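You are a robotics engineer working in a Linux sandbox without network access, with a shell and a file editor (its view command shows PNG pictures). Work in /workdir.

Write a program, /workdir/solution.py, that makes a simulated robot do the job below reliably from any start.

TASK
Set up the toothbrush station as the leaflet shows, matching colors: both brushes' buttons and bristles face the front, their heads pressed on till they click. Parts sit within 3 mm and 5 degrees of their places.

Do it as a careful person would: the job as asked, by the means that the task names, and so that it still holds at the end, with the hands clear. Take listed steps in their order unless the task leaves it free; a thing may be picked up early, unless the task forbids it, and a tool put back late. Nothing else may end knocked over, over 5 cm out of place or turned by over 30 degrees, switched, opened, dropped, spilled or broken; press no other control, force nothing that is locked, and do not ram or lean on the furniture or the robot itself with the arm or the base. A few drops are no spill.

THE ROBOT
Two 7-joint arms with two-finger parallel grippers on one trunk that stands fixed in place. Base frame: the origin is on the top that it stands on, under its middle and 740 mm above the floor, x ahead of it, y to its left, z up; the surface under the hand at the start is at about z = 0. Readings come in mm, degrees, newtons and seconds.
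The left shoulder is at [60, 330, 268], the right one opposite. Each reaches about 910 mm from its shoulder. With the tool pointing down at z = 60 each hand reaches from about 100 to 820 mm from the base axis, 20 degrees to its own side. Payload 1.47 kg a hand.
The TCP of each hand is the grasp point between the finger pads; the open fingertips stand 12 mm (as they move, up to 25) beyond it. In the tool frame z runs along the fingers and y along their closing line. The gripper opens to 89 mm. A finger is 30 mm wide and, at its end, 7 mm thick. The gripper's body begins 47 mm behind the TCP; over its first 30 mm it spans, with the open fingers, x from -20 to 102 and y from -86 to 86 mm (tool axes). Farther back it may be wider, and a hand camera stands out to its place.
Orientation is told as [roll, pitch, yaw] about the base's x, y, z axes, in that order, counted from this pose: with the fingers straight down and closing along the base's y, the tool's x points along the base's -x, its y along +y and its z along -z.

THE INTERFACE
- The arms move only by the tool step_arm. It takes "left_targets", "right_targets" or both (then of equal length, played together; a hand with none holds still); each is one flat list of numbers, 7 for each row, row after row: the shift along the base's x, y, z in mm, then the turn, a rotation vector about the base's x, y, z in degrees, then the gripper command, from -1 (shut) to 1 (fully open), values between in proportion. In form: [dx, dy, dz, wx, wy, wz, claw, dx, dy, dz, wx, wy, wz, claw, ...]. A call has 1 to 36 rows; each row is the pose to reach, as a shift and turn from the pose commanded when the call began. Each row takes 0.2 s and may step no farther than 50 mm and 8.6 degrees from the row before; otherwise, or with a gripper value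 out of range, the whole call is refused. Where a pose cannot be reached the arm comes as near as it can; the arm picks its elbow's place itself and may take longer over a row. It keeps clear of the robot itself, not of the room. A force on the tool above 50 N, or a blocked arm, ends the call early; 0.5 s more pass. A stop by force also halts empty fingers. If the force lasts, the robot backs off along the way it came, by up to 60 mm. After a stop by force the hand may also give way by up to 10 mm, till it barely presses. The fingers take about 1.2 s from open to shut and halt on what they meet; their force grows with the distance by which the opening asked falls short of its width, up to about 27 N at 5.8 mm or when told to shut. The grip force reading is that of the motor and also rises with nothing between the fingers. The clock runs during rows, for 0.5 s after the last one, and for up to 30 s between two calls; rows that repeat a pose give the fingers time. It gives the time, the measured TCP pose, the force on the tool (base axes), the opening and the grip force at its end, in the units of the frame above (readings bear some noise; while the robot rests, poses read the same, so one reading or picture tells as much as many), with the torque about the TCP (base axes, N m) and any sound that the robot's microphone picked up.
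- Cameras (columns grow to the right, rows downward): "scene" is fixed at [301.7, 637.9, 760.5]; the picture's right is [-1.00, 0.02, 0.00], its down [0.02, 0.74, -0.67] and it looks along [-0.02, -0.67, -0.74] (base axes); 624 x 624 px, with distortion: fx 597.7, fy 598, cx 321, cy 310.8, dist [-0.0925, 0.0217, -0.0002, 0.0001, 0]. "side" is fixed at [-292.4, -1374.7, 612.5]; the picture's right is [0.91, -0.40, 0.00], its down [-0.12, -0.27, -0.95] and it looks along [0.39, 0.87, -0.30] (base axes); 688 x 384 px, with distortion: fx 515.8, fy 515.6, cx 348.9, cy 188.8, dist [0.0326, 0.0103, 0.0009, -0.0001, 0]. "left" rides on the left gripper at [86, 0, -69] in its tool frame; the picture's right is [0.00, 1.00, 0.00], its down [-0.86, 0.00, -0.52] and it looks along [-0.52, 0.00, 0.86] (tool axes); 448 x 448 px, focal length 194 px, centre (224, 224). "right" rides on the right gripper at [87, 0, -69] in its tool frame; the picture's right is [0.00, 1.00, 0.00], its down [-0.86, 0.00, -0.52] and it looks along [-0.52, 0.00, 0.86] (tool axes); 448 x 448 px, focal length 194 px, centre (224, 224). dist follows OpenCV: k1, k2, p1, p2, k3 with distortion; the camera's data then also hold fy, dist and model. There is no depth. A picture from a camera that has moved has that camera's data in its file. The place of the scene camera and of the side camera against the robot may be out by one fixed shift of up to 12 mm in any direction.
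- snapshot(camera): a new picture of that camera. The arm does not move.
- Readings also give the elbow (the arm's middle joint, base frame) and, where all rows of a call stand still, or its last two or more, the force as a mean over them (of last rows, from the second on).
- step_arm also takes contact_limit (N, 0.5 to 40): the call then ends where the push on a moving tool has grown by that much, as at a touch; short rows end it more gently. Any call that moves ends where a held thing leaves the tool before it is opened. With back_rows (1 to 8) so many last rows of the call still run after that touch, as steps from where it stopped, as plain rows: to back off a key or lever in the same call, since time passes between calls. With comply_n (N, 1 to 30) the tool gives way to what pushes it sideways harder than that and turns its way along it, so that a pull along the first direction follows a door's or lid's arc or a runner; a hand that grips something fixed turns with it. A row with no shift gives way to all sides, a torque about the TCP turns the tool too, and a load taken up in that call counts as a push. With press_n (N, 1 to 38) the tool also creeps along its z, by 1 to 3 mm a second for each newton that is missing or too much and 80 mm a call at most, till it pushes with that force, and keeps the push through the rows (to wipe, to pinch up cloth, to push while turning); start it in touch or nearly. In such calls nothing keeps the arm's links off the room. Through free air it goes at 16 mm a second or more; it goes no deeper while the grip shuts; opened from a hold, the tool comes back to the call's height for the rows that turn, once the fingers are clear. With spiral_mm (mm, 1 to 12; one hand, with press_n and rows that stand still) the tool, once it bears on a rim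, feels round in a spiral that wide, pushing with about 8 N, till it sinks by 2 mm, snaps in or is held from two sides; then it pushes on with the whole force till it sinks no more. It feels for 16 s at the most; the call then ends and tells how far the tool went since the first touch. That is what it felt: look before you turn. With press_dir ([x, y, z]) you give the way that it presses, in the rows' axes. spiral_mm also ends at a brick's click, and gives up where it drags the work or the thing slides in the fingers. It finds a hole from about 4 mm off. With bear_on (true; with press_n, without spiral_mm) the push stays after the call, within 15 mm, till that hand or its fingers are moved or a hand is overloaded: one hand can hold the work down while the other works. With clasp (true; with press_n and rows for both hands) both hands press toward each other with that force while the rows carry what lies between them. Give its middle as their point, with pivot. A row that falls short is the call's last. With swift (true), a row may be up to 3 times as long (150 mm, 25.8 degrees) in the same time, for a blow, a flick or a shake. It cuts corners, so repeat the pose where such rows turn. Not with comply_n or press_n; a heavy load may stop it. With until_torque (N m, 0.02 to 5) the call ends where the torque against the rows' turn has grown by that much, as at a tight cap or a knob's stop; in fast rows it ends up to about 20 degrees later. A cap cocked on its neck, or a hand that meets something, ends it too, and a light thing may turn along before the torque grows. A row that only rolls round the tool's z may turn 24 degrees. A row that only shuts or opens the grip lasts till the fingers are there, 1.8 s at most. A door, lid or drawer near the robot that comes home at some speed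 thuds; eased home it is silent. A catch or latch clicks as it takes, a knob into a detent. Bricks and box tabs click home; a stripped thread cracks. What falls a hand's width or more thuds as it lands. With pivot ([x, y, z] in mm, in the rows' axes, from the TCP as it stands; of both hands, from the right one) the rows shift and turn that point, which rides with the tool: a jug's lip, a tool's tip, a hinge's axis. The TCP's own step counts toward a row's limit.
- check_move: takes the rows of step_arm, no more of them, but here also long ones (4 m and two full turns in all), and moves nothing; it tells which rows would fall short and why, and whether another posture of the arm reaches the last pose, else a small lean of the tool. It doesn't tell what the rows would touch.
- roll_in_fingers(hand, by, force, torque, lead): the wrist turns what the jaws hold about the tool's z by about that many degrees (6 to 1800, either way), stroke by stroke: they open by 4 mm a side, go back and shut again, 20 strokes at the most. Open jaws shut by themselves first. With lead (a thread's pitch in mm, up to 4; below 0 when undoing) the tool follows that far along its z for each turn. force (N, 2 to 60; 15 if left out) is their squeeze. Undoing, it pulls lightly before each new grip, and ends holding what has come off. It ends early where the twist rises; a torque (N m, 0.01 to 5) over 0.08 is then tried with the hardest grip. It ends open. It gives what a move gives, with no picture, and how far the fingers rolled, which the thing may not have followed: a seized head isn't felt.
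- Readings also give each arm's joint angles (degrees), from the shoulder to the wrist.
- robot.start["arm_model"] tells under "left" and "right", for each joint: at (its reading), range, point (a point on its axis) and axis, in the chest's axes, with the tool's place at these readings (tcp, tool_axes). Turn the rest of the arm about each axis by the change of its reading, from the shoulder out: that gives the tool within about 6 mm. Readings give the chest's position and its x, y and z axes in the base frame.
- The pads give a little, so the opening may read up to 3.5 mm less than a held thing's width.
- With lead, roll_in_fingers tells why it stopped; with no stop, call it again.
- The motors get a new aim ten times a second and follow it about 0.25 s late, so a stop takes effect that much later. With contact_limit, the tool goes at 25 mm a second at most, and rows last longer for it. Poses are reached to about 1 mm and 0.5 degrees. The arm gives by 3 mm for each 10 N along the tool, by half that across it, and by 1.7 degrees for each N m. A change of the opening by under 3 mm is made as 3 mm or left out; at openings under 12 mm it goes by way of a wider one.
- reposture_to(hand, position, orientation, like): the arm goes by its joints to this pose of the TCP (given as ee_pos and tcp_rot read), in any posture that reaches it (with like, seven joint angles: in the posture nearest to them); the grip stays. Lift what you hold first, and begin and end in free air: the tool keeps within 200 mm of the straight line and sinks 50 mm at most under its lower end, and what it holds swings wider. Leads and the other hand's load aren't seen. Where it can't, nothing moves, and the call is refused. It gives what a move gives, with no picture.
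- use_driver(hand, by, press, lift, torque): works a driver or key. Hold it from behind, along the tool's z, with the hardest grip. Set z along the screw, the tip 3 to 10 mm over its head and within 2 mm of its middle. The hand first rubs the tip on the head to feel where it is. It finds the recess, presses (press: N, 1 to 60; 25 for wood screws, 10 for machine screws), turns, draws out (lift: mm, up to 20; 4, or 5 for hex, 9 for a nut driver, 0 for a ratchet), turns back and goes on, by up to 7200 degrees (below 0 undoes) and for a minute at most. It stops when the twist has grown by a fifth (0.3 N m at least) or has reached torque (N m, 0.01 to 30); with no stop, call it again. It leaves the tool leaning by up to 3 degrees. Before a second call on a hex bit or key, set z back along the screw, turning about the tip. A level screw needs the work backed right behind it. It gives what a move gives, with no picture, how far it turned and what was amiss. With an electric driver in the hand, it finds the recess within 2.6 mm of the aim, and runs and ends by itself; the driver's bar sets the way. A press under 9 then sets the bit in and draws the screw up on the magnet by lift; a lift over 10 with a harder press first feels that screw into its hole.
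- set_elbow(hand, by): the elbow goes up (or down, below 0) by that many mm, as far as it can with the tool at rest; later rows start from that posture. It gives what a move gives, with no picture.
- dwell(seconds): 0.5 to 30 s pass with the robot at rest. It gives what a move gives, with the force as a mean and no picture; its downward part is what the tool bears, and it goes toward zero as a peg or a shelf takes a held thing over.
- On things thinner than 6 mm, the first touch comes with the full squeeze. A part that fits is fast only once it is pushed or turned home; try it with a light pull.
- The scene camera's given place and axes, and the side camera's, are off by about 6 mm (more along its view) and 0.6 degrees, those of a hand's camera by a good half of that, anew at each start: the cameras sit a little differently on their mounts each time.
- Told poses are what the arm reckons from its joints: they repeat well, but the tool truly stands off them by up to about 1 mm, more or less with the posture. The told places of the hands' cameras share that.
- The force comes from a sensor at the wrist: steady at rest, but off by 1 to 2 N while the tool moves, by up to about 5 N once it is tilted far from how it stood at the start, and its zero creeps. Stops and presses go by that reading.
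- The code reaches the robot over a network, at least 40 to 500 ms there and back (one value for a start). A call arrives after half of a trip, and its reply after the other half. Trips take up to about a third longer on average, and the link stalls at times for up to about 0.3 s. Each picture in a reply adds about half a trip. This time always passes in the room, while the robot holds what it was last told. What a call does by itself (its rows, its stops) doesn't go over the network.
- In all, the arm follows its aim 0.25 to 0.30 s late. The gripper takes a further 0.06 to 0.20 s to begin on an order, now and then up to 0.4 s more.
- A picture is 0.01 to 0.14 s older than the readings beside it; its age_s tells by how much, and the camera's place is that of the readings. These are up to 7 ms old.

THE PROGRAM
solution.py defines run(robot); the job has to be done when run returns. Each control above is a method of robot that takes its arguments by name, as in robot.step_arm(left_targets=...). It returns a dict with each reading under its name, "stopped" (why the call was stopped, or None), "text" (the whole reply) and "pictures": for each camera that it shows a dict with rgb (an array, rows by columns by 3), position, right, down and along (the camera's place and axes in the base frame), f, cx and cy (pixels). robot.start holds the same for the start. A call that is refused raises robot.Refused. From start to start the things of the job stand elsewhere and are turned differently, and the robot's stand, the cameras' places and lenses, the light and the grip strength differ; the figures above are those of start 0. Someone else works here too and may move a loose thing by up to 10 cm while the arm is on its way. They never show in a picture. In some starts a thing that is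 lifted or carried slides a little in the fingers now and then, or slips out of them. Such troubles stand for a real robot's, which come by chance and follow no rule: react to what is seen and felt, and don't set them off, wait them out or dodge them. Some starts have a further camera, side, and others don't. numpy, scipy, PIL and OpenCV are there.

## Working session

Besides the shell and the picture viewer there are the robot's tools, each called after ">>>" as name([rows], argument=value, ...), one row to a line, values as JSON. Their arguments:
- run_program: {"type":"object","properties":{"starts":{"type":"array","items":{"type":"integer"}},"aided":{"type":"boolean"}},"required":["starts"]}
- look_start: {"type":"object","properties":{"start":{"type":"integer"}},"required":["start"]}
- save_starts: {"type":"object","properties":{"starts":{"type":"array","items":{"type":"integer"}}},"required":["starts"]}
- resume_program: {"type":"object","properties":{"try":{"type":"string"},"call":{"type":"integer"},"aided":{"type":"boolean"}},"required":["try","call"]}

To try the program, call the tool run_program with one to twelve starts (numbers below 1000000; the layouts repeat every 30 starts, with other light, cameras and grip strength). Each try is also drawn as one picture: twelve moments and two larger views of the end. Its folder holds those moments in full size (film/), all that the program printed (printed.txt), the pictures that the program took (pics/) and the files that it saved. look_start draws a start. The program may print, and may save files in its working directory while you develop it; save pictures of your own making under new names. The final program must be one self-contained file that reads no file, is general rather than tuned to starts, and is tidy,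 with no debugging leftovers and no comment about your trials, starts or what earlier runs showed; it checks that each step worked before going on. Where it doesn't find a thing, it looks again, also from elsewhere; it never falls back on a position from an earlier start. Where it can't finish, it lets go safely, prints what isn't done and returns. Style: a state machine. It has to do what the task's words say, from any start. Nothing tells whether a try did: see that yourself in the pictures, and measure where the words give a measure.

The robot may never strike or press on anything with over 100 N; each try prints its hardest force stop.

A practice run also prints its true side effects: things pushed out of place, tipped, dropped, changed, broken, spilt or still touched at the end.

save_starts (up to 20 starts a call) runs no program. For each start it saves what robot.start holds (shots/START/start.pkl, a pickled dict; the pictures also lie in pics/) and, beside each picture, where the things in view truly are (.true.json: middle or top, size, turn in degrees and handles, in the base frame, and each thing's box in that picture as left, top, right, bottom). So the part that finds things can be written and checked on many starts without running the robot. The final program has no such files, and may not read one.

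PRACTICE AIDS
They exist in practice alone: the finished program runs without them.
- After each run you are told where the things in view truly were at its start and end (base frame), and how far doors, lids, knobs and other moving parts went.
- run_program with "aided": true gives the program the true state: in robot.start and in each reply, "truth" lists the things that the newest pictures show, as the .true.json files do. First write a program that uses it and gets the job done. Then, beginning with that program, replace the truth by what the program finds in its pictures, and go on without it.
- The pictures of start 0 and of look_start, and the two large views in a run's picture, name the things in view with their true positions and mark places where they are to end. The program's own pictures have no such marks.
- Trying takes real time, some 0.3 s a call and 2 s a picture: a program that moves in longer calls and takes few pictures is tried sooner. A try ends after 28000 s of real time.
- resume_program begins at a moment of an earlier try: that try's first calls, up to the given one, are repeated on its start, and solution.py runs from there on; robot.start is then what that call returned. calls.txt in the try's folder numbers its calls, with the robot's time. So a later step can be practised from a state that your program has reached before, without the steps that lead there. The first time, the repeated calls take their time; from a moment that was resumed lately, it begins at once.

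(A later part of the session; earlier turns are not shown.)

```bash
cd /workdir; cat src/c_sight.py
```

```text
# ---------------------------------------------------------------------- pictures

# Each material's log brightness, log red/green and log blue/green, counted from the board's.
# The first ten are told apart by their tint; the rest count as white.
COLOURS = {
    "white": (0.1, 0.135, 0.08), "board": (0, 0, 0), "glass": (-0.25, 0.0, 0.06), "lid": (-0.1, 0.05, 0.125),
    "red": (-0.85, 1.05, -0.06), "orange": (-0.5, 0.62, -0.55), "blue": (-0.85, -0.29, 0.6), "pink": (-0.55, 0.69, 0.31),
    "green": (-0.55, -0.36, -0.44), "yellow": (-0.25, 0.28, -0.78),
    "table": (0.25, 0.17, -0.02), "grey": (-0.6, 0.14, 0.14), "black": (-1.8, 0.13, 0.13),
    "steel": (-0.5, 0.15, 0.09), "tube": (-0.2, 0.1, 0.02), "lit": (0.95, 0.135, 0.08), "hidden": (0, 0, 0),
}
SPREADS = (0.05, 0.027, 0.027, 0.03, 0.09, 0.09, 0.1, 0.08, 0.07, 0.08)
MATERIALS = list(COLOURS)
PALETTE = np.array([COLOURS[m] for m in MATERIALS])
TINTS = len(SPREADS)
TINT_OF = np.array([m if m < TINTS else 0 for m in range(len(MATERIALS))])
WHITE, BOARD, GLASS, LID, TUBE, TABLE, HIDDEN = map(MATERIALS.index, "white board glass lid tube table hidden".split())


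def colour_features(rgb):
    log = np.log(np.maximum(rgb, 0) + 10.0)
    return np.stack([log.mean(-1), log[..., 0] - log[..., 1], log[..., 2] - log[..., 1]], -1)


def board_colour(rgb, guess):
    """The tint of the board: the common one nearest to the guess or, with no guess, the greenest common one."""
    features = colour_features(rgb[::3, ::3]).reshape(-1, 3)
    tints = features[(features[:, 0] > 4) & (abs(features[:, 1] - features[:, 2]) < 0.6), 1:]
    tint = guess if guess is not None else np.median(tints[np.argsort(tints.sum(1))[:len(tints) // 8]], 0)
    for _ in range(4):
        near = tints[np.linalg.norm(tints - tint, axis=1) < 0.05]
        if len(near) < 1500:
            break
        tint = near.mean(0)
    return tint


def tint_shares(rgb, balance):
    """For each tint, how likely each pixel shows it. Strong colours may be paler or deeper than listed."""
    from_white = colour_features(rgb)[..., 1:] - (balance + PALETTE[0, 1:]).astype(np.float32)
    red, blue = np.moveaxis(from_white, -1, 0) * np.clip((252 - rgb.min(-1)) / 25, 0, 1)
    likes = []
    for (a, b), spread in zip((PALETTE[:TINTS, 1:] - PALETTE[0, 1:]).tolist(), SPREADS):
        strength = a * a + b * b
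        share = np.clip((red * a + blue * b) / strength, 0.45, 1.4) if strength > 0.1 else 1
        miss = ((red - share * a) ** 2 + (blue - share * b) ** 2) / spread ** 2
        likes.append(np.square(np.square(np.square(1 / (1 + miss / 12)))) * (0.2 if strength > 0.1 else 1))
    shares = np.array(likes) / (sum(likes) + 1e-4)
    shares[[GLASS, LID]] = shares[GLASS] + shares[LID] + 0.35 * shares[WHITE]
    shares[GLASS] += 0.25 * shares[BOARD]
    return shares


class Camera:
    """What is learnt about a hand's camera: how it truly sits on its mount, and its colour cast."""

    def __init__(self):
        self.mount, self.balance = np.zeros(6), None


class View:
    """A picture from a hand's camera, taken with the tool at a known pose."""

    def __init__(self, camera, picture, tool, hands):
        self.camera, self.tool, self.hands = camera, tool, hands
        self.rgb = picture["rgb"].astype(np.float32)
        self.size = np.array(self.rgb.shape[1::-1])
        self.focal, self.centre = float(picture["f"]), np.array([picture["cx"], picture["cy"]]) - 0.5
        self.told = pose(picture["position"])
        self.told[:3, :3] = Rotation.from_matrix(
            np.array([picture["right"], picture["down"], picture["along"]]).T).as_matrix()
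        self.sway = np.zeros(4)
        self.balance = camera.balance = board_colour(self.rgb, camera.balance)

    @property
    def pose(self):
        return self.told @ pose(self.camera.mount[:3] + self.sway[:3], self.camera.mount[3:])

    @cached_property
    def tints(self):
        return tint_shares(cv2.GaussianBlur(self.rgb, (0, 0), 0.7), self.balance)

    def frame_of(self, thing):
        """The frame in which a thing's pose is kept."""
        return self.tool if thing.holder else SAME

    def pixels(self, local):
        return self.centre + self.focal * local[..., :2] / np.maximum(local[..., 2:], 1)

    def colours(self, pixels):
        flat = pixels.reshape(len(pixels), -1, 2).astype(np.float32)
        found = cv2.remap(self.rgb, flat[..., 0], flat[..., 1], cv2.INTER_CUBIC, borderMode=cv2.BORDER_REPLICATE)
        return found.reshape(*pixels.shape[:-1], 3)

    def cast(self, pixels, things):
        """What should show at these pixels: its distance, its material and its solid's id."""
        rays = unit(np.hstack([(pixels - self.centre) / self.focal, np.ones((len(pixels), 1))]))
        depth, material, solid_id = np.full(len(rays), np.inf), np.full(len(rays), TABLE), np.zeros(len(rays), int)
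        eye = self.pose
        for solids, place in self.hands + [(t.solids, self.frame_of(t) @ t.pose) for t in things]:
            local = inverse(place) @ eye
            turned = rays @ local[:3, :3].T
            for solid in solids:
                found = solid.hit(local[:3, 3], turned)
                nearer = found < depth
                depth[nearer], material[nearer], solid_id[nearer] = (
                    found[nearer], MATERIALS.index(solid.material), id(solid))
        return depth, material, solid_id


# ---------------------------------------------------------------------- fitting outlines to edges

# The visible edge samples of a thing in a view: the points, how a shift of each moves it across its edge
# (camera axes), its miss in pixels, its length, its clearness, the step in brightness and the outward side.
Edges = namedtuple("Edges", "points slopes miss length clear step outward")


def expected_edges(view, thing, things):
    """The samples of a thing's outline that should show, with the change of colour across each."""
    place = inverse(view.pose) @ view.frame_of(thing) @ thing.pose
    eye = inverse(place)[:3, 3]
    chosen = [(s, s.outline(eye)) for s in thing.solids]
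    points = apply(place, np.vstack([s.points[shows] for s, shows in chosen]))
    spans = np.vstack([s.spans[shows] for s, shows in chosen]) @ place[:3, :3].T
    owner = np.concatenate([np.full(shows.sum(), id(s)) for s, shows in chosen])
    at, along = view.pixels(points), view.pixels(points + spans / 2) - view.pixels(points - spans / 2)
    keep = (at > 5).all(1) & (at < view.size - 6).all(1) & (points[:, 2] > 20) & (np.hypot(*along.T) > 0.2)
    points, owner, at, along = points[keep], owner[keep], at[keep], along[keep]
    across = unit(along[:, ::-1] * (-1, 1))
    depth, material, solid = (column.reshape(4, -1) for column in view.cast(
        np.vstack([at + across * step for step in (-0.4, 0.4, -1.6, 1.6)]), things))
    own = solid[:2] == owner
    keep = own.any(0) & (own | (depth[:2] > np.linalg.norm(points, axis=1) - 2.5)).all(0)
    keep &= (material[:2] == material[2:]).all(0) & (material != HIDDEN).all(0)
    keep &= (material[0] != material[1]) & (own | (material[:2] != GLASS)).all(0)
    change, outward = PALETTE[material[1]] - PALETTE[material[0]], 1.0 * own[0] - own[1]
    return points[keep], at[keep], along[keep], change[keep], outward[keep]


def find_edges(view, thing, things, reach):
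    """Looks for each expected edge within reach pixels of where it should be."""
    points, at, along, change, outward = expected_edges(view, thing, things)
    if not len(points):
        return None
    length, along = np.minimum(np.hypot(*along.T), 3), unit(along)
    across, rows = along[:, ::-1] * (-1, 1), np.arange(len(at))
    steps = np.arange(-reach - 1, reach + 1.01, 0.25)
    lines = at[:, None] + steps[:, None] * across[:, None]
    profile = np.mean([view.colours(lines + side * along[:, None]) for side in (-0.8, 0, 0.8)], 0)
    features = colour_features(profile)
    rise = features[:, 8:] - features[:, :-8]
    tint = change[:, 1:] / np.maximum(np.linalg.norm(change[:, 1:], axis=1), 0.08)[:, None]
    score = (rise[..., 1:] * tint[:, None]).sum(-1) + np.where(
        abs(change[:, :1]) > 0.65, 0.5 * rise[..., 0] * np.sign(change[:, :1]), 0.2 * abs(rise[..., 0]))
    best = (score * np.exp(-0.5 * (steps[4:-4] / reach) ** 2)).argmax(1)
    level = (profile * unit(profile[rows, best + 8] - profile[rows, best])[:, None]).sum(-1)
    steep, miss = np.maximum(level[:, 4:] - level[:, :-4], 0) ** 2 + 1e-9, steps[4:-4][best]
    for _ in range(4):
        weight = steep * np.exp(-0.5 * (steps[2:-2] - miss[:, None]) ** 2)
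        miss = (weight * steps[2:-2]).sum(1) / weight.sum(1)
    slopes = np.column_stack([across, -(across * points[:, :2]).sum(1) / points[:, 2]]) * view.focal / points[:, 2:]
    clear = np.clip((score[rows, best] - 0.02) / 0.06, 0, 1)
    return Edges(points, slopes, miss, length, clear, np.tanh(2 * rise[rows, best, 0]), outward)


# How far a pose may be off, as shifts along and turns about the axes of the frame that it is kept in.
LEVEL = (10, 10, 0.5, 0.2, 0.2, 20)
ANYHOW = (10, 10, 4, 10, 10, 20)
MOUNT = (4, 4, 6, 0.4, 0.4, 0.4)
# A view may be off by a shift in mm; bright patches and whole things may look larger by some pixels.
SWAY = (0.5, 0.5, 0.5, 0.3)
SWELL = 0.25

Match = namedtuple("Match", "share length")


def edge_rates(view, thing, edges, part, unknowns):
    """How each edge sample moves with the unknowns of a fit."""
    eye = inverse(view.frame_of(thing)) @ view.pose
    slopes, arms = edges.slopes @ eye[:3, :3].T, apply(eye, edges.points) - apply(thing.pose, thing.pivot)
    rates = np.zeros((len(slopes), unknowns))
    rates[:, part[thing]] = np.column_stack([slopes, np.radians(np.cross(arms, slopes)), edges.outward])
    rates[:, part[view]] = np.column_stack([-edges.slopes, edges.step])
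    if view.camera in part:
        rates[:, part[view.camera]] = -np.hstack([edges.slopes, np.radians(np.cross(edges.points, edges.slopes))])
    return rates


def firmness_of(thing, sigmas):
    """How firmly a fit keeps to a pose. A faced thing may spin about its own axis as about the frame's z."""
    axis = np.r_[0, 0, 0, thing.pose[:3, 2], 0]
    firmness = np.linalg.inv(np.diag(np.square(sigmas)) + np.outer(axis, axis) * sigmas[5] ** 2)
    return firmness if thing.faced else firmness + 100 * np.outer(axis, axis)


def fit(doubts, views, things, cameras=(), reaches=(5, 3, 1.5)):
    """Shifts the things in doubts, and the mounts of these cameras, till the outlines lie on the edges.

    Gives for each thing the share of its outline that was found, and that outline's length in pixels.
    """
    before = {thing: thing.pose for thing in doubts}
    sigmas = {thing: (*doubt, SWELL) for thing, doubt in doubts.items()}
    sigmas |= {camera: MOUNT for camera in cameras} | {view: SWAY for view in views}
    ends = np.cumsum([len(sigma) for sigma in sigmas.values()])
    part = {key: slice(end - len(sigma), end) for (key, sigma), end in zip(sigmas.items(), ends)}
    firmness = 1 / np.concatenate(list(sigmas.values())) ** 2
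    for reach in reaches:
        seen = [(view, thing, find_edges(view, thing, things, reach)) for view in views for thing in doubts]
        seen = [(thing, edges, edge_rates(view, thing, edges, part, ends[-1]), edges.miss - view.sway[3] * edges.step)
                for view, thing, edges in seen if edges]
        drift = [np.r_[apply(t.pose, t.pivot) - apply(before[t], t.pivot), turn_between(before[t], t.pose), 0] for t in doubts]
        tether, change = np.diag(firmness), np.zeros(ends[-1])
        for thing in doubts:
            tether[part[thing], part[thing]] = firmness_of(thing, sigmas[thing])
        homeward = -tether @ np.concatenate(drift + [c.mount for c in cameras] + [v.sway for v in views])
        for width in reach * np.array([0.8, 0.5, 0.35, 0.35]):
            stiffness, pull = tether.copy(), homeward.copy()
            for _, edges, rates, miss in seen:
                weight = edges.length * edges.clear / (1 + ((miss - rates @ change) / width) ** 2) ** 2
                stiffness += rates.T @ (rates * weight[:, None])
                pull += rates.T @ (weight * miss)
            change = np.linalg.solve(stiffness, pull)
        for thing in doubts:
            place, step = apply(thing.pose, thing.pivot), change[part[thing]]
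            thing.pose = pose(place + step[:3], step[3:6]) @ pose(-place) @ thing.pose
        for camera in cameras:
            camera.mount = camera.mount + change[part[camera]]
        for view in views:
            view.sway = view.sway + change[part[view]]
    tally = {thing: np.zeros(2) for thing in doubts}
    for thing, edges, rates, miss in seen:
        tally[thing] += (edges.length * edges.clear) @ (abs(miss - rates @ change) < 0.9), edges.length.sum()
    return {thing: Match(found / (length + 10), length) for thing, (found, length) in tally.items()}


# ---------------------------------------------------------------------- searching by colour

class Evidence:
    """Says how well poses of a thing agree with the colours in some views, beside the things known already."""
    STRIDE = 3

    def __init__(self, views, known):
        self.views, self.layers = views, []
        for view in views:
            columns, rows = (np.arange(1, n + 2, self.STRIDE) for n in view.size)
            grid = np.stack(np.meshgrid(columns, rows), -1)
            depth, material, _ = (a.reshape(grid.shape[:2]) for a in view.cast(grid.reshape(-1, 2), known))
            self.layers.append((depth.astype(np.float32), np.where(material == HIDDEN, -1, TINT_OF[material])))

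    def at(self, index, local, tint, cap=0.1):
        """From -1 to 1 for points in a view's camera frame: whether their pixels have this tint.

        It is no more than cap where what lies behind may have that tint too.
        """
        view, (depth, backdrop) = self.views[index], self.layers[index]
        x, y, z = local
        scale = np.float32(view.focal) / np.maximum(z, 1)
        u, v = (x * scale + np.float32(view.centre[0] + 0.5)), (y * scale + np.float32(view.centre[1] + 0.5))
        shows = (z > 20) & (u > 0) & (v > 0) & (u < view.size[0]) & (v < view.size[1])
        u, v = (u * shows).astype(np.int32), (v * shows).astype(np.int32)
        cell = v // self.STRIDE * depth.shape[1] + u // self.STRIDE
        shows &= (depth.take(cell) + 12) ** 2 > x * x + y * y + z * z
        value, behind = 2 * view.tints.take((tint * view.size[1] + v) * view.size[0] + u) - 1, backdrop.take(cell)
        shows &= (behind != GLASS) & (behind != LID) | (tint <= LID)
        return np.where((behind == tint) | (behind < 0), np.minimum(value, cap), value) * shows, shows

    def of_points(self, points, tint):
        return sum(self.at(index, apply(inverse(view.pose), points).T, tint)[0] for index, view in enumerate(self.views))

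    def of_poses(self, thing, poses, only=None, of_mark=False):
        """For each pose, the summed evidence of the thing's probes and how many of them show."""
        points, normals, tints = thing.probes(only)
        total = count = 0
        for index, view in enumerate(self.views):
            places = (inverse(view.pose) @ view.frame_of(thing) @ poses).astype(np.float32)
            turns, shifts = places[:, :3, :3], places[:, :3, 3]
            local = (turns.transpose(1, 0, 2).reshape(-1, 3) @ points.T).reshape(3, len(poses), -1) + shifts.T[..., None]
            toward = -np.einsum("nij,ni->nj", turns, shifts) @ normals.T - (points * normals).sum(1)
            facing = np.maximum(toward / np.linalg.norm(local, axis=0) - 0.3, 0) / len(points) if of_mark else toward > 0
            value, shows = self.at(index, local, tints, 1 if of_mark else 0.1)
            total, count = total + (value * facing).sum(1), count + (shows * facing).sum(1)
        return total, count

    def agreement(self, thing):
        total, count = self.of_poses(thing, thing.pose[None])
        return float(total[0] / (count[0] + 15))

    def denies(self, thing):
        """Whether the colours plainly speak against a thing's pose, both all over it and on its key solid."""
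        tallies = [self.of_poses(thing, thing.pose[None], only) for only in (None, thing.key)]
        return all(count[0] > 20 and total[0] < -0.6 * count[0] for total, count in tallies)

    def climb(self, thing, spread, rounds=5):
        """Moves a thing to the best pose nearby; it may shift, and turn about its pivot, by about spread."""
        random, mean, spread = np.random.default_rng(0), np.zeros(6), np.array(spread, float)
        about = apply(thing.pose, thing.pivot)
        for _ in range(rounds):
            tries = mean + spread * random.standard_normal((240, 6))
            tries[0] = mean
            poses = np.tile(SAME, (len(tries), 1, 1))
            poses[:, :3, :3] = Rotation.from_rotvec(tries[:, 3:], degrees=True).as_matrix()
            poses[:, :3, 3] = tries[:, :3] + about - poses[:, :3, :3] @ about
            best = tries[np.argsort(-self.of_poses(thing, poses @ thing.pose)[0])[:24]]
            mean, spread = best.mean(0), 0.8 * best.std(0) + 0.2 * spread
        thing.pose = pose(mean[:3] + about, mean[3:]) @ pose(-about) @ thing.pose

    def face(self, thing, gain=0):
        """Spins a thing about its own axis to where its mark shows best, if that is better by this gain."""
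        poses = thing.pose @ np.array([spin(Z, angle) for angle in range(0, 360, 6)])
        scores = self.of_poses(thing, poses, thing.mark, of_mark=True)[0]
        scores = (2 * scores + np.roll(scores, 1) + np.roll(scores, -1)) / 4
        if scores.max() > scores[0] + gain:
            thing.pose = poses[scores.argmax()]

    def right_end(self, thing):
        """Turns a lying timer end over end if its sand shows at the other end."""
        poses = thing.pose, thing.pose @ pose(2 * thing.middle) @ spin(Y, 180)
        warmth = 0
        for view in self.views:
            pixels = view.pixels(apply(inverse(view.pose), [apply(place, thing.sand) for place in poses]))
            if (view.cast(pixels, [thing])[1] == TUBE).all() and ((pixels > 0) & (pixels < view.size)).all():
                warmth += np.diff(colour_features(view.colours(pixels)) @ (0, 1, -1))[0]
        thing.pose = poses[int(warmth > 0)]

    def improved(self, thing, guess):
        """The best pose near a guess."""
        thing.pose, grain = guess, thing.grain
        self.climb(thing, (grain, grain, 0, 0, 0, 8 * thing.faced) if lean(guess) < 1 else (grain, grain, 4, 10, 10, 10))
        if thing.mark:
            self.face(thing)
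        return thing.pose

    def line_guesses(self, thing, area, floor, count):
        """The level poses at which a thing's lit faces best match the lines that the views show at their height."""
        points, spans = np.vstack([s.points for s in thing.lit]), np.vstack([s.spans for s in thing.lit])
        axes = [np.arange(low - 50, high + 50, 2.0) for low, high in zip(*area)]
        plane = np.stack(np.meshgrid(*axes, [floor + points[:, 2].mean()]), -1)[:, :, 0]
        lines = 0
        for view in self.views:
            local = apply(inverse(view.pose), plane)
            pixels = view.pixels(local)
            light = colour_features(view.colours(pixels))[..., 0]
            rise = cv2.Sobel(light, -1, 1, 0) + 1j * cv2.Sobel(light, -1, 0, 1)
            shows = (local[..., 2] > 20) & (pixels > 2).all(-1) & (pixels < view.size - 3).all(-1)
            lines = lines - shows * rise ** 2 / (abs(rise) ** 2 + 0.3)
        lines = [cv2.GaussianBlur(part.astype(np.float32), (0, 0), 1.5) for part in (lines.real, lines.imag)]
        scores = []
        for yaw in range(0, 360, 5):
            cells = np.round(apply(spin(Z, yaw), points - thing.middle)[:, :2] / 2).astype(int) + 40
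            stencil = np.zeros((81, 81), np.complex64)
            np.add.at(stencil, tuple(cells.T[::-1]), (apply(spin(Z, yaw), unit(spans)) @ (1, 1j, 0)) ** 2)
            scores.append(cv2.filter2D(lines[0], -1, stencil.real) + cv2.filter2D(lines[1], -1, stencil.imag))
        scores, found = np.array(scores), []
        for _ in range(count):
            turn, row, column = np.unravel_index(scores.argmax(), scores.shape)
            found.append(pose((*plane[row, column, :2], floor), Z * 5 * turn) @ pose(-thing.middle * (1, 1, 0)))
            scores[np.arange(turn - 6, turn + 7) % 72, max(row - 8, 0):row + 9, max(column - 8, 0):column + 9] = -np.inf
        return found

    def colour_guesses(self, thing, area, floor, tilt, count):
        """The likeliest distinct poses of a thing that rests within an area, each with its score."""
        turns = resting_turns(thing, tilt)
        height = floor + np.median(turns[:, 2, :3] @ thing.key.middle + turns[:, 2, 3])
        grid = np.stack(np.meshgrid(*(np.arange(low, high, thing.grain) for low, high in zip(*area)), [height]), -1)
        likely = self.of_points(grid.reshape(-1, 3), TINT_OF[MATERIALS.index(thing.key.material)])
        likely, blur = likely.reshape(grid.shape[:2]), thing.key.radius / thing.grain / 3
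        likely = cv2.GaussianBlur(likely, (0, 0), blur) - 0.7 * cv2.GaussianBlur(likely, (0, 0), 4 * blur)
        peaks = np.flatnonzero(likely == cv2.dilate(likely, np.ones((5, 5))))
        peaks = peaks[np.argsort(-likely.ravel()[peaks])[:10 if len(turns) < 50 else 4]]
        around = np.array([(i, j, 0) for i in (-1, 0, 1) for j in (-1, 0, 1)]) * thing.grain
        places = (grid.reshape(-1, 3)[peaks, None] + around).reshape(-1, 3) * (1, 1, 0) + floor * Z
        poses = np.repeat(turns[None], len(places), 0)
        poses[..., :3, 3] += places[:, None]
        poses = poses.reshape(-1, 4, 4)
        scores, found = self.of_poses(thing, poses)[0], []
        marks = poses[:, :3, :3] @ thing.corners[::len(thing.corners) // 7].T + poses[:, :3, 3:]
        for _ in range(count):
            best = scores.argmax()
            found.append((scores[best], poses[best]))
            scores = np.where(np.linalg.norm(marks - marks[best], axis=1).mean(1) < 4 * thing.grain, -np.inf, scores)
        return found


def resting_turns(thing, tilt):
    """Ways for a thing to rest on z = 0 at this tilt, with its key solid over the origin."""
    if tilt in (0, 180):
        turns = [spin(Z, yaw) @ spin(Y, tilt) for yaw in range(0, 360, 15 if thing.faced else 360)]
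    else:
        turns = [spin(Z, way) @ spin(Y, tilt) @ spin(Z, yaw)
                 for way in range(0, 360, 15) for yaw in range(0, 360, 90 if thing.faced else 360)]
    for turn in turns:
        turn[:3, 3] = *-apply(turn, thing.key.middle)[:2], -apply(turn, thing.corners)[:, 2].min()
    return np.array(turns)
```

```bash
cd /workdir; cat src/d_scene.py src/e_arms.py
```

```text
# ---------------------------------------------------------------------- where things are

# How far a held part may be off in the tool frame: as it was gripped, and after sliding between the pads.
GRIPPED = (1, 0.3, 0.7, 0.7, 2.5, 3)
SLID = (4, 0.3, 6, 0.7, 8, 5)
# How far the base, and a part that stands in its seat, may be from where they were seen last.
STEADY = (0.7, 0.7, 0.4, 0.05, 0.05, 0.2)
SEATED = (2, 2, 0.5, 1, 1, 4)

# How far a part is from its seat: short of it along the way in, beside that way, leaning and spun.
Offset = namedtuple("Offset", "short beside lean spun")


def square(centre, half):
    return centre[:2] - half, centre[:2] + half


class Scene:
    """The board, the base and the parts, each with its pose once it has been found."""

    def __init__(self):
        self.board, self.base = make_board(), make_base()
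        self.parts = make_parts(self.base)
        self.last_seen, self.alarms, self.walls, self.pegs = {}, [], [], []

    def known(self, *but):
        return [t for t in (self.board, self.base, *self.parts) if t.pose is not None and t not in but]

    def missing(self):
        """The things to be looked for, the largest first."""
        return sorted((t for t in (self.base, *self.parts) if t.pose is None), key=lambda t: (bool(t.seat), -t.key.radius))

    def unknown_height(self):
        """How high the things reach whose places are not known."""
        adrift = [part.pose[2, 3] + part.high[2] for part in self.parts if part.placed and self.base.pose is None]
        return max([0] + adrift + [STANDING + thing.high[2] for thing in self.missing()])

    def floor(self, point):
        """The height of what a thing at this place stands on."""
        if self.base.pose is not None and (abs(apply(inverse(self.base.pose), point)[:2]) < (50, 130)).all():
            return self.base.pose[2, 3] + BASE_TOP
        return BOARD_TOP * (abs(apply(inverse(self.board.pose), point)[:2]) < BOARD_HALF).all()

    def seat_pose(self, part):
        """Where a part belongs, facing the base's front."""
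        return pose(apply(part.seat.on.pose, part.seat.at)) @ pose(-self.base.pose[:3, 3]) @ self.base.pose

    def offset(self, part, place):
        local = inverse(self.seat_pose(part)) @ place
        short = -local[:3, 3] @ part.seat.way
        return Offset(short, np.linalg.norm(local[:3, 3] + short * part.seat.way), lean(local),
                      abs(lean_and_yaw(local)[1]) * part.faced)

    def is_engaged(self, part):
        """Whether a part has begun to enter its seat."""
        if part.seat.on.pose is None or self.base.pose is None:
            return False
        off = self.offset(part, part.pose)
        return -4 < off.short < part.seat.length - 2 and off.beside < 5 and off.lean < 7

    def stage_pose(self, part):
        """Where a part that slides in is first laid on the board, before its slot."""
        return self.seat_pose(part) @ pose(-part.seat.way * part.seat.hover - Z * part.seat.at[2])

    def is_staged(self, part):
        if not part.slides or self.base.pose is None:
            return False
        return distance(part.pose, self.stage_pose(part)) < 9 and angle_between(part.pose, self.stage_pose(part)) < 6

    def is_in_place(self, part, slack=0.0):
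        if not self.is_engaged(part) or part.clicks and not part.clicked:
            return False
        off = self.offset(part, part.pose)
        return max(abs(off.short), off.beside) < 3 + slack and max(off.lean, off.spun) < 3.5 + slack + 3 * part.clicks

    def is_bare(self, part):
        """Whether a part is not under the cover."""
        covers = [t for t in self.known(part) if t.key.material == "lid"]
        return all(np.linalg.norm((cover.centre - part.centre)[:2]) > 25 for cover in covers)

    def forget(self, thing):
        """Drops a thing's pose. Parts that are seated keep theirs, and follow once the base is found again."""
        self.last_seen[thing] = thing.pose
        thing.pose, thing.holder, thing.placed, thing.pivot = None, None, False, thing.middle

    def carry_along(self, before):
        """Moves the seated parts as the base has moved from this pose."""
        for part in self.parts:
            if part.placed:
                part.pose = self.base.pose @ inverse(before) @ part.pose

    def find_board(self, views):
        self.board.pose, evidence = pose((350, 0, BOARD_TOP)), Evidence(views, [])
        for spread in (90, 40):
            evidence.climb(self.board, (spread, spread, 0, 0, 0, spread / 20), 6)
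        if fit({self.board: LEVEL}, views, [self.board], reaches=(12, 8, 5, 3))[self.board].share < 0.15:
            self.board.pose = None

    def calibrate(self, views, things, reaches):
        """Fits the cameras' mounts together with these things."""
        cameras = list({view.camera: None for view in views})
        doubts = {thing: LEVEL if lean(thing.pose) < 1 else ANYHOW for thing in things}
        fit(doubts, views, self.known(), cameras, reaches)
        self.refine(self.board, views, LEVEL, (6, 3))
        self.walls = make_walls(self.board)

    def refine(self, thing, views, doubt, reaches=(5, 3, 1.5)):
        """Fits one thing and says how well it matches, leaving the views as they were."""
        sways = [view.sway for view in views]
        match = fit({thing: doubt}, views, self.known(), reaches=reaches)[thing]
        for view, sway in zip(views, sways):
            view.sway = sway
        return match

    def settle(self, thing, views, floor):
        """Fits a guess at a thing's pose and gives its match. What nearly stands is taken to stand."""
        if thing is not self.base and (len(views) > 2 or lean(thing.pose) > 1 or thing.lit):
            match = self.refine(thing, views, ANYHOW, (6, 4, 3, 2))
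            rise = np.radians(lean(thing.pose)) * np.ptp(thing.corners[:, :2], axis=0).max()
            if rise > 3.5 or abs(thing.pose[2, 3] - floor) > 5:
                return match
            thing.pose = pose((*thing.centre[:2], floor), Z * lean_and_yaw(thing.pose)[1]) @ pose(-thing.middle * (1, 1, 0))
        return self.refine(thing, views, LEVEL, (6, 3, 1.5))

    def guesses(self, thing, evidence, area):
        """Batches of guesses at a thing's pose, each with its floor: standing first, then in every way it can rest."""
        top = BOARD_TOP + BASE_TOP
        rests = [[(STANDING, 0)], [(BOARD_TOP, 90), (BOARD_TOP, 180), (0, 0), (0, 90), (top, 0), (top, 90)]]
        if thing.lit:
            yield [(STANDING, guess) for guess in evidence.line_guesses(thing, area, STANDING, 3)]
        for ways in rests if thing.seat else rests[:1]:
            found = [(score, floor, guess) for floor, tilt in ways
                     for score, guess in evidence.colour_guesses(thing, area, floor, tilt, 2)]
            if thing.seat and thing.seat.on.pose is not None and self.base.pose is not None:
                seat = self.seat_pose(thing)
                found.append((evidence.of_poses(thing, seat[None])[0][0], seat[2, 3], seat))
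            found.sort(key=lambda guess: -guess[0])
            yield [(floor, evidence.improved(thing, guess)) for _, floor, guess in found[:len(ways) // 2 + 2]]

    def locate(self, thing, views, area, least=0.75):
        """Looks for a thing in an area, and says whether it was found with at least this score."""
        evidence, best, found = Evidence(views, self.known(thing)), least, None
        for batch in self.guesses(thing, evidence, area):
            for floor, thing.pose in batch:
                match = self.settle(thing, views, floor)
                score = match.share + evidence.agreement(thing)
                if match.share > 0.42 and match.length > 40 and score > best:
                    best, found = score, thing.pose
            if best > 0.9:
                break
        thing.pose = found
        if found is None:
            return False
        if thing.sand is not None and lean(found) > 120:
            thing.pose = found @ pose(2 * thing.middle) @ spin(Y, 180)
        elif thing.sand is not None and lean(found) > 60:
            evidence.right_end(thing)
        if not thing.faced:
            tilt, way = lean(thing.pose), np.degrees(np.arctan2(thing.pose[1, 2], thing.pose[0, 2]))
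            thing.pose = pose(thing.pose[:3, 3]) @ spin(Z, way * (tilt > 1)) @ spin(Y, tilt)
        if thing.seat:
            thing.placed = self.is_in_place(thing, 1.5)
        elif thing in self.last_seen:
            self.carry_along(self.last_seen[thing])
        return True

    def best_fit(self, thing, views, doubt):
        """Fits a thing from where it is thought to be, searching narrowly and widely, and keeps the better."""
        start, tries = thing.pose, []
        for reaches in ((2.5, 1.5), (7, 4, 2.5, 1.5)):
            thing.pose = start
            tries.append((self.refine(thing, views, doubt, reaches), thing.pose))
        match, thing.pose = max(tries, key=lambda each: each[0].share)
        return match

    def confirm(self, thing, view, doubt):
        """Measures a thing afresh; False if the view doesn't show it where it is thought to be.

        A mark near the axis tells little of a small spin, so such a spin is believed only in part.
        """
        before, evidence = thing.pose, Evidence([view], self.known(thing))
        if thing.mark:
            self.best_fit(thing, [view], doubt)
            evidence.face(thing, 0.06)
        if self.best_fit(thing, [view], doubt).share < 0.4 or evidence.agreement(thing) < -0.25:
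            thing.pose = before
            return False
        if thing.mark:
            spun, noise = lean_and_yaw(inverse(before) @ thing.pose)[1], 40 / thing.mark.middle[0]
            thing.pose = thing.pose @ spin(Z, -spun * noise ** 2 / (spun ** 2 + noise ** 2))
        return True

    def distrust(self, thing, view):
        """Forgets a thing that a view doesn't show in its place, unless such a view has misled about it before."""
        if any(other is thing and distance(place, thing.pose) < 4 and distance(tool, view.tool) < 25
               for other, place, tool in self.alarms):
            return False
        self.alarms.append((thing, thing.pose, view.tool))
        self.forget(thing)
        return True

    def has_left(self, thing, view, evidence):
        """Whether a view shows that a thing is no longer where it was. The base is checked the most closely."""
        if thing is not self.base and not evidence.denies(thing):
            return False
        before = thing.pose
        match = self.best_fit(thing, [view], LEVEL)
        shifted = distance(before, thing.pose) > 3 or angle_between(before, thing.pose) > 1.5
        thing.pose = before
        if thing is self.base:
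            return match.length > 200 and match.share < 0.5 or match.length > 400 and shifted
        return match.share < 0.55

    def notice_moves(self, view):
        """Forgets each thing that a view shows to have left its place, and says whether there was one."""
        evidence = Evidence([view], self.known())
        gone = [t for t in self.known(self.board) if not t.holder and self.has_left(t, view, evidence)]
        return any([self.distrust(thing, view) for thing in gone])

    def search(self, views, area, hard):
        """Brings all up to date from views of an area: what has left, where the base is, and what was missing."""
        for view in views:
            self.notice_moves(view)
        before = self.base.pose
        if before is not None:
            match = self.best_fit(self.base, views, LEVEL)
            if match.length < 1500 or match.share < 0.7:
                self.base.pose = before
            self.carry_along(before)
        for thing in self.missing():
            self.locate(thing, views, area, 0.75 if hard else 1.0)

    def measure_held(self, part, hold, view):
        """Measures how a part sits in the fingers, against its seat; False if the view doesn't show it there."""
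        gripped, evidence = part.pose, Evidence([view], self.known(part))
        best, start, doubt, twist = 0, gripped, None, np.r_[np.ones(5), 0.03 if hold.flat else 1]
        for spread, handicap in ((None, 0), ((4, 0, 6, 0, 6, 5), 0.1), ((10, 0, 14, 0, 30, 10), 0.2)):
            part.pose, trial = gripped, twist * (SLID if spread else GRIPPED)
            if spread:
                evidence.climb(part, twist * spread, 6)
            match = self.refine(part, [view], trial, (4, 2.5, 1.5))
            score = match.share + 0.5 * evidence.agreement(part) - handicap
            if match.share > 0.35 and score > best:
                best, start, doubt = score, part.pose if spread else gripped, trial
        part.pose = start
        if best:
            self.fit_against_seat(part, doubt, view)
        return best > 0

    def fit_against_seat(self, part, doubt, view):
        """Fits a held part and its seat together. The base keeps its pose: what it seems to be off is the hand's."""
        before = self.base.pose
        fit({part: doubt, part.seat.on: SEATED, self.base: STEADY}, [view], self.known(), reaches=(4, 2.5, 1.5))
        back, self.base.pose = before @ inverse(self.base.pose), before
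        part.pose = inverse(view.tool) @ back @ view.tool @ part.pose
        if part.clicks:
            part.seat.on.pose = back @ part.seat.on.pose


# ---------------------------------------------------------------------- the arms

WIDE_OPEN = 88.8
ROWS_A_CALL = 36


class Halted(Exception):
    """A move through free air ended before its goal."""


def rows_through(start, path, stride):
    """Poses along a path, no farther apart than one row may go."""
    rows = []
    for goal in path:
        count = int(np.ceil(max(distance(start, goal) / stride, angle_between(start, goal) / 8, 1)))
        rows += [blend(start, goal, (i + 1) / count) for i in range(count)]
        start = goal
    return rows


class Arm:
    """One arm with its gripper and camera. It keeps track of the pose that is commanded: its aim."""

    def __init__(self, robot, readings, name, side):
        self.robot, self.readings, self.name, self.side = robot, readings, name, side
        self.shoulder = np.add(readings["chest position"], readings["arm_model"][name]["point"][1])
        self.camera = Camera()
        self.aim, self.opening = self.tool, self.gap

    @property
    def tool(self):
        roll, pitch, yaw = self.readings[self.name + "_tcp_rot"]
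        return tool_pose(self.readings[self.name + "_ee_pos"], yaw, pitch, roll)

    @property
    def gap(self):
        return self.readings[self.name + "_finger_gap"]

    def posture(self, tool):
        """For a tool pose: its tip, its yaw without wrapping, how far the wrist is wound, and the arm's stretch."""
        tip, yaw = lean_and_yaw(tool @ DOWN)
        to_wrist = apply(tool, (0, 0, -246.8)) - self.shoulder
        bearing = np.degrees(np.arctan2(to_wrist[1], to_wrist[0]))
        winding = nearest_turn(self.side * (yaw - bearing), 165)
        across = to_wrist - tool[:3, 2] * (to_wrist @ tool[:3, 2])
        return tip, bearing + self.side * winding, winding, np.linalg.norm(to_wrist - 76 * unit(across))

    def strain(self, tool):
        """How hard a tool pose is for this arm; inf if it is out of reach."""
        tip, _, winding, stretch = self.posture(tool)
        if not 145 < stretch < 635:
            return np.inf
        return (np.linalg.norm(tip) / 8 + max(0, 12 - winding, winding - 320) / 3
                + max(0, 200 - stretch, stretch - 480) / 15)

    def sweep(self, start, goal, stride, present=False):
        """Poses from start to goal, with the wrist turning the way that its range allows."""
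        (tip0, yaw0, winding, _), (tip1, yaw1, _, _) = self.posture(start), self.posture(goal)
        if present:
            wound = self.readings[self.name + "_joint angles"][6] + 180
            yaw0 += self.side * (nearest_turn(winding, wound) - winding)
        count = int(max(distance(start, goal) / stride, np.linalg.norm([*tip1 - tip0, yaw1 - yaw0]) / 7.5)) + 1
        return [pose(start[:3, 3] * (1 - s) + goal[:3, 3] * s, tip0 * (1 - s) + tip1 * s)
                @ spin(Z, yaw0 * (1 - s) + yaw1 * s) @ DOWN for s in np.linspace(0, 1, count + 1)]

    def targets(self, rows):
        claw = float(np.clip(2 * self.opening / WIDE_OPEN - 1, -1, 1))
        flat = [float(v) for row in rows for v in (*(row - self.aim)[:3, 3], *turn_between(self.aim, row), claw)]
        return {self.name + "_targets": flat}

    def reachable(self, rows):
        """How many of these poses, one after the other, the robot expects to reach."""
        try:
            short = re.search(r"fall short\D*(\d+)", self.robot.check_move(**self.targets(rows))["text"])
        except self.robot.Refused:
            return len(rows) - 1
        return int(short[1]) - 1 if short else len(rows)

    def play(self, rows, **options):
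        reply = self.robot.step_arm(**self.targets(rows), **options)
        self.readings.update(reply)
        self.aim = rows[-1]
        return reply

    def move(self, path, stride=45):
        """Goes along a path through free air."""
        rows = rows_through(self.aim, path + path[-1:], stride)
        while rows:
            count = next((i for i, row in enumerate(rows) if i == ROWS_A_CALL or angle_between(self.aim, row) > 165), None)
            stopped = self.play(rows[:count])["stopped"]
            rows = rows[count:] if count else []
            if stopped or distance(self.aim, self.tool) > 8 or angle_between(self.aim, self.tool) > 4:
                self.aim = self.tool
                raise Halted
        self.take_stock()

    def take_stock(self):
        """With nothing pushing on the tool, it stands where it was sent."""
        self.aim = blend(self.aim, self.tool, np.clip(distance(self.aim, self.tool) / 2, 0.3, 1))

    def push(self, path, limit, stride=4):
        """Feels its way along a short path till the push has grown by limit newtons, and gives the reply."""
        start, goal = [self.aim, *path][-2:]
        way = (goal - start)[:3, 3]
        rows = rows_through(self.aim, path, max(stride, np.linalg.norm(way) / 24))
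        reply = self.play(rows[:ROWS_A_CALL], contact_limit=limit)
        if reply["stopped"]:
            on_the_way = blend(start, goal, (self.tool - start)[:3, 3] @ way / max(way @ way, 1e-6))
            self.aim = on_the_way if distance(on_the_way, self.tool) < 3 else self.tool
        elif distance(self.aim, self.tool) > 3 + 0.3 * limit:
            self.aim = self.tool
        return reply

    def set_opening(self, opening):
        """Opens or shuts the fingers, after easing off any push that is left."""
        if distance(self.aim, self.tool) > 2:
            self.play([self.tool] * 2)
        self.opening = opening
        self.play([self.aim])
        if opening:
            self.take_stock()

    def lift_elbow(self):
        height = self.readings[self.name + "_elbow"][2]
        if height < 380:
            try:
                self.readings.update(self.robot.set_elbow(hand=self.name, by=480 - height))
            except self.robot.Refused:
                pass
```

```bash
cd /workdir; cat src/f_plan.py
```

```text
# ---------------------------------------------------------------------- planning

PITCHES = (0, *(sign * pitch for pitch in (10, 20, 30, 45, 60, 75, 90, 105, 120, 135) for sign in (1, -1)))
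STEEPEST = 62
AMPLE = 25.0
CRUISE = 225

# Where a part is to go: its pose there, the way in and the distances of a Seat, a cost and the spins allowed.
Goal = namedtuple("Goal", "pose way length hover cost spins")


class Plan(namedtuple("Plan", "arm part hold grip opening goal spin release")):
    """How an arm takes a part and brings it to a goal.

    The grip is the tool's pose in the part's frame. The fingers are at opening before and at release after.
    A part may be given a spin on the way.
    """

    @property
    def end(self):
        return self.goal.pose @ spin(Z, self.spin) @ self.grip


class Shape:
    """What moves with a tool: the gripper at some opening and, as a box, a part that it holds."""

    def __init__(self, opening, part=None, held=None, hand=True):
        solids = list(gripper(round(opening))) if hand else []
        if part:
            solids.append(block(*zip(part.low, part.high), "hidden", place=held, step=50))
        self.normals, self.offsets = np.vstack([s.normals for s in solids]), np.concatenate([s.offsets for s in solids])
        self.starts = np.cumsum([0] + [len(s.offsets) for s in solids[:-1]])
        self.points = np.vstack([points for s in solids for points in (s.corners, s.points)])
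        self.low, self.high = self.points.min(0) - AMPLE, self.points.max(0) + AMPLE

    def clearance(self, tools, cloud, walls=(), enough=0.0):
        """The least gap, over these tool poses, to a cloud of points and to walls. It gives up below enough."""
        least = AMPLE
        for tool in tools:
            local = apply(inverse(tool), cloud)
            local = local[((local > self.low) & (local < self.high)).all(1)]
            if len(local):
                least = min(least, np.maximum.reduceat(local @ self.normals.T - self.offsets, self.starts, 1).min())
            points = apply(tool, self.points)
            least = min([least] + [wall.room(points).min() for wall in walls])
            if least < enough:
                break
        return least


bare_hand = lru_cache(None)(Shape)


@lru_cache(None)
def grips(part):
    """Each way to hold a part: the hold, the tool's pose in the part's frame and a cost."""
    return [(hold, pose(hold.at) @ spin(Z, yaw) @ spin(Y, pitch) @ DOWN @ pose(Z * (hold.depth - tip_reach(hold.width))),
             hold.cost + abs(nearest_turn(2 * yaw)) / 40 * part.faced + abs(pitch) / (8 if pitch > 0 else 12))
            for hold in part.holds for yaw in hold.yaws or range(0, 360, 15) for pitch in PITCHES]


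def backed(tool, by):
    return tool @ pose(-Z * by)


def raised(tool, by):
    return pose(Z * by) @ tool


def bite(part, grip, opening):
    """How far the fingertips go past the part's nearest point."""
    return tip_reach(opening) - apply(inverse(grip), part.corners)[:, 2].min()


def look_distance(part, grip, opening):
    """From how far back the hand looks at a part before it takes it."""
    return max(75, bite(part, grip, opening) + 45)


def fingerprint(tool):
    return tuple(np.round(tool[:3] * (8, 8, 8, 0.2) + 0.01).flat)


def crowding(clearance):
    return max(0, 9 - clearance)


class Planner:
    """Chooses grips and paths that keep clear of all that is known."""

    def __init__(self, scene, arms, make_way):
        self.scene, self.arms, self.make_way = scene, arms, make_way
        self.failures, self.out_of_reach = Counter(), set()

    def cloud(self, things):
        clouds = [apply(t.pose, t.cloud()) for t in things if t is not self.scene.board and not t.holder]
        return np.vstack([np.zeros((0, 3)), *clouds, *(peg + Z * z for peg in self.scene.pegs for z in range(0, 15, 3))])

    @cached_property
    def posts(self):
        """The arms' own feet and the mast between them."""
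        posts = [lathe([(0, 72), (330, 72)], "hidden", pose(arm.shoulder * (1, 1, 0)), 12) for arm in self.arms]
        return posts + [block((-60, 100), (-45, 45), (0, 130), "hidden", step=500)]

    def shape(self, arm):
        held = next((part for part in self.scene.parts if part.holder is arm), None)
        return Shape(max(arm.gap, arm.opening), held, held and held.pose)

    def clear_above(self, arm, tool):
        """The lowest pose from this one up that the arm reaches and that is well clear of all, or None."""
        shape, cloud = self.shape(arm), self.cloud(self.scene.known())
        higher = (raised(tool, by) for by in range(0, 200, 20))
        return next((t for t in higher if arm.strain(t) < 20 and shape.clearance([t], cloud, self.scene.walls) > 22), None)

    def route(self, arm, goal, lowest, stride):
        """A path from where the arm is: up, across at the lowest height that is clear, and down to the goal."""
        shape = self.shape(arm)
        cloud, sweep, best = self.cloud(self.scene.known()), arm.sweep(arm.aim, goal, stride, present=True), None
        lowest = max(lowest, min(arm.aim[2, 3], goal[2, 3]), self.scene.unknown_height() + 45)
        for height in np.arange(lowest, 460, 15):
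            path = [raised(tool, max(0, height - tool[2, 3])) for tool in sweep]
            clearance = shape.clearance(path, cloud, self.scene.walls, best[0] if best else 0)
            if best is None or clearance > best[0]:
                best = clearance if np.isfinite([arm.strain(tool) for tool in path]).all() else min(clearance, 5), path
            if best[0] > 20:
                break
        path = best[1] if best else sweep
        return [path[0], *path, path[-1], goal]

    def seat_goals(self, part):
        seat = part.seat
        way = self.scene.base.pose[:3, :3] @ seat.way
        spins = [0] if part.faced else range(0, 360, 15)
        return [Goal(raised(self.scene.seat_pose(part), seat.lift), way, seat.length, seat.hover, 0, spins)]

    def stage_goals(self, part):
        return [Goal(self.scene.stage_pose(part), -Z, 0, 20, 0, [0])]

    def free_goals(self, part, near, turn=SAME):
        """Free places on the board to set a part down, turned like this, the nearest first."""
        grid = np.array([(x, y, 0) for x in range(-120, 121, 20) for y in range(-340, 341, 20)])
        spots = apply(self.scene.board.pose, grid)
        lane = apply(self.scene.base.pose, [(x, y, 0) for x in (-90, -130) for y in (-50, 0, 50)])
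        taken = np.vstack([self.cloud(self.scene.known(part))[::5], lane])[:, :2]
        room = np.linalg.norm(spots[:, None, :2] - taken, axis=2).min(1) - np.ptp(apply(turn, part.corners)[:, :2], axis=0).max() / 2
        costs = np.where(room > 25, np.maximum(0, 70 - room) / 3 + np.linalg.norm(spots - near, axis=1) / 40, np.inf)
        rest = pose((*-apply(turn, part.middle)[:2], 0.5 - apply(turn, part.corners)[:, 2].min())) @ turn
        goals = []
        while len(goals) < 4 and np.isfinite(costs).any():
            best = costs.argmin()
            goals.append(Goal(pose(spots[best]) @ rest, -Z, 0, 25, costs[best], [0] if lean(turn) else range(0, 360, 30)))
            costs[np.linalg.norm(spots - spots[best], axis=1) < 70] = np.inf
        return goals

    def lying_goals(self, part, near):
        """Free places and ways to lay a part down from which it can then be stood up."""
        place = part.holder.tool @ part.pose if part.holder else part.pose
        roll = np.degrees(np.arctan2(place[2, 1], -place[2, 0])) * (45 < lean(place) < 135) * part.faced
        turns = [spin(Z, way) @ spin(Y, 90) @ spin(Z, roll) for way in (180, 135, 225, 90, 270)]
        return [goal for turn in turns for goal in self.free_goals(part, near, turn)
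                if (distance(goal.pose, place) > 40 or angle_between(goal.pose, place) > 30)
                and self.can_stand_up(part, goal.pose)]

    def can_stand_up(self, part, place):
        """Whether an arm has room to take a part at this pose from its top end."""
        kept, part.pose = part.pose, place
        cloud = self.cloud(self.scene.known(part))
        from_top = [(cost, plan) for cost, plan in self.takings(part) if plan.grip[2, 2] < -0.6 and cost < 70]
        found = any(list(self.openings(plan, cloud)) for _, plan in sorted(from_top, key=lambda way: way[0])[:6])
        part.pose = kept
        return found

    def takings(self, part):
        """Each way for an arm to come at a part as it rests, with a cost."""
        floor = self.scene.floor(part.centre)
        for hold, grip, cost in grips(part):
            tool = part.pose @ grip
            if tool[2, 2] > -np.cos(np.radians(STEEPEST)) or abs(tool[2, 1]) > 0.3:
                continue
            tips = [(x, y * (hold.width / 2 + 14), tip_reach(hold.width)) for x in (-15, 15) for y in (-1, 1)]
            lowest, height = apply(tool, tips)[:, 2].min(), apply(part.pose, hold.at)[2]
            if lowest < floor + 2.5:
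                tool, lowest = raised(tool, floor + 2.5 - lowest), floor + 2.5
            lever = abs(hold.at[2] - part.middle[2]) * np.sin(np.radians(lean(part.pose)))
            if lowest < height - 2:
                for arm in self.arms:
                    total = cost + 0.3 * lever + 30 * abs(tool[2, 1]) + self.failures[part, arm, hold]
                    total += arm.strain(tool) + max(0, -arm.side * tool[1, 3]) / 40
                    total += abs(arm.posture(tool)[1] - arm.posture(arm.aim)[1]) / 200
                    yield total, Plan(arm, part, hold, inverse(part.pose) @ tool, *[None] * 4)

    def openings(self, plan, cloud):
        """The taking with the opening that keeps best clear of all else, if one does."""
        tool, options = plan.part.pose @ plan.grip, []
        for margin, cost in ((16, 0), (9, 3)):
            opening = min(plan.hold.width + margin, WIDE_OPEN)
            way = [backed(tool, by) for by in np.arange(0, look_distance(plan.part, plan.grip, opening), 12)]
            clearance = bare_hand(round(opening)).clearance(way, cloud, enough=2.5)
            if clearance >= 2.5 and self.fits(plan, opening, way):
                options.append((cost + crowding(clearance), plan._replace(opening=opening)))
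        lift = [raised(tool, by) for by in range(0, 200, 20)]
        if options and bare_hand(round(plan.hold.width)).clearance(lift, cloud, enough=2) >= 2:
            yield min(options, key=lambda option: option[0])

    def fits(self, plan, opening, way):
        """Whether the open hand passes the part itself, the walls and the robot's own feet."""
        own = apply(plan.part.pose, plan.part.cloud())
        return bare_hand(round(opening)).clearance(way[:1], own, self.scene.walls + self.posts, 1) >= 1

    def bringings(self, plan, goals):
        """The plan with each goal and each spin that the part may have there, with a cost."""
        part, arm = plan.part, plan.arm
        start = arm.posture(arm.aim if part.holder else part.pose @ plan.grip)[1]
        for goal in goals:
            for angle in goal.spins:
                tool = goal.pose @ spin(Z, angle) @ plan.grip
                if tool[2, 2] < -np.cos(np.radians(STEEPEST)):
                    yaw = arm.posture(tool)[1]
                    facing = abs(nearest_turn(angle if part.faced else yaw)) / 45
                    yield goal.cost + arm.strain(tool) + abs(yaw - start) / 60 + facing, plan._replace(goal=goal, spin=angle)

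    def releases(self, plan, cloud):
        """The plan with the way of letting go that keeps best clear of all else, if one does."""
        goal, width, walls = plan.goal, plan.hold.width, self.scene.walls
        way_in = [pose(-goal.way * out) @ plan.end for out in np.arange(0, goal.hover + 20, 15)]
        way_out = [backed(plan.end, by) for by in range(0, 80, 15)]
        own = apply(inverse(plan.grip), plan.part.cloud())
        own = apply(plan.end, own[abs(own[:, 1]) > width / 2 + 1])
        for margin, cost in ((14, 0), (20, 1), (8, 2)):
            hand = bare_hand(round(width + margin))
            clearance = hand.clearance(way_out, cloud, walls, 1.5)
            if min(clearance, hand.clearance(way_out, own), bare_hand(round(width)).clearance(way_in, cloud, walls)) >= 1.5:
                yield cost + crowding(clearance) / 2, plan._replace(release=min(width + margin, WIDE_OPEN))
                return

    def is_in_reach(self, plan):
        """Asks the robot whether the arm can follow a plan, and remembers the end of it that can't be reached."""
        arm, part, end = plan.arm, plan.part, plan.end
        start = arm.aim if part.holder else part.pose @ plan.grip
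        keys = [(arm, fingerprint(tool)) for tool in (start, end)]
        if self.out_of_reach.intersection(keys):
            return False
        self.make_way(arm)
        hover, fetch = pose(-plan.goal.way * plan.goal.hover) @ end, []
        if not part.holder:
            look = backed(start, look_distance(part, plan.grip, plan.opening))
            above = raised(look, max(0, CRUISE - look[2, 3]))
            fetch = arm.sweep(arm.aim, above, 50, present=True)[5::5] + [above, look, start, raised(start, 100)]
        rows = fetch + arm.sweep(raised(start, 100), raised(hover, 50), 50, bool(part.holder))[5::5] + [hover, end]
        reached = arm.reachable(rows)
        if reached < len(rows):
            self.out_of_reach.add(keys[reached >= len(fetch)])
        return reached == len(rows)

    def plan(self, part, goals, limit, held=None):
        """The best plan that costs no more than limit, or None. With held, that plan's grip is kept."""
        cloud, order, released = self.cloud(self.scene.known(part)), itertools.count(), {}
        queue = [(cost, next(order), 0, plan) for cost, plan in self.takings(part)] if not held else [(0, -1, 1, held)]
        heapq.heapify(queue)
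        self.out_of_reach.clear()
        while queue and queue[0][0] <= limit and len(self.out_of_reach) < 60:
            cost, _, stage, plan = heapq.heappop(queue)
            if stage == 0:
                onward = self.openings(plan, cloud)
            elif stage == 1:
                onward = self.bringings(plan, goals)
            elif stage == 2:
                key = fingerprint(plan.end), plan.hold
                if key not in released:
                    released[key] = [(more, done.release) for more, done in self.releases(plan, cloud)]
                onward = [(more, plan._replace(release=release)) for more, release in released[key]]
            elif self.is_in_reach(plan):
                return plan
            else:
                onward = []
            for more, further in onward:
                heapq.heappush(queue, (cost + more, next(order), stage + 1, further))
        return None

    def in_the_way(self, part):
        """The loose parts that stand near a part or near its way into the seat, the nearest first."""
        seat, box = part.seat, Shape(0, part, SAME, hand=False)
        way_in = [self.scene.seat_pose(part) @ pose(-seat.way * out) for out in np.arange(0, seat.hover + 20, 15)]
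        gaps = {}
        for other in self.scene.known(part, self.scene.board, self.scene.base):
            if not other.placed:
                cloud = self.cloud([other])
                gaps[other] = (box.clearance(way_in, cloud) - AMPLE * 0.6,
                               min(np.linalg.norm(cloud - at, axis=1).min() for at in (part.centre, way_in[0][:3, 3])))
        return ([other for other, (gap, _) in gaps.items() if gap < 0],
                sorted((other for other, (_, gap) in gaps.items() if gap < 90), key=lambda other: gaps[other][1]))

    def next_step(self, part):
        """A plan that seats a part or, failing that, one that makes it easier: it or a neighbour is set elsewhere."""
        blocking, near = self.in_the_way(part)
        ready = not part.slides or self.scene.is_staged(part) or self.scene.is_engaged(part)
        goals = self.seat_goals(part) if ready else self.stage_goals(part)

        def aside(thing):
            return thing, self.free_goals(thing, thing.centre), 120

        def options():
            yield from map(aside, blocking)
            yield part, goals, 30
            if lean(part.pose) > 20:
                yield aside(part)
                yield part, self.lying_goals(part, part.centre), 120
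            yield from map(aside, near)
            yield part, goals, 90
            yield aside(part)

        return next(filter(None, (self.plan(*option) for option in options())), None)
```

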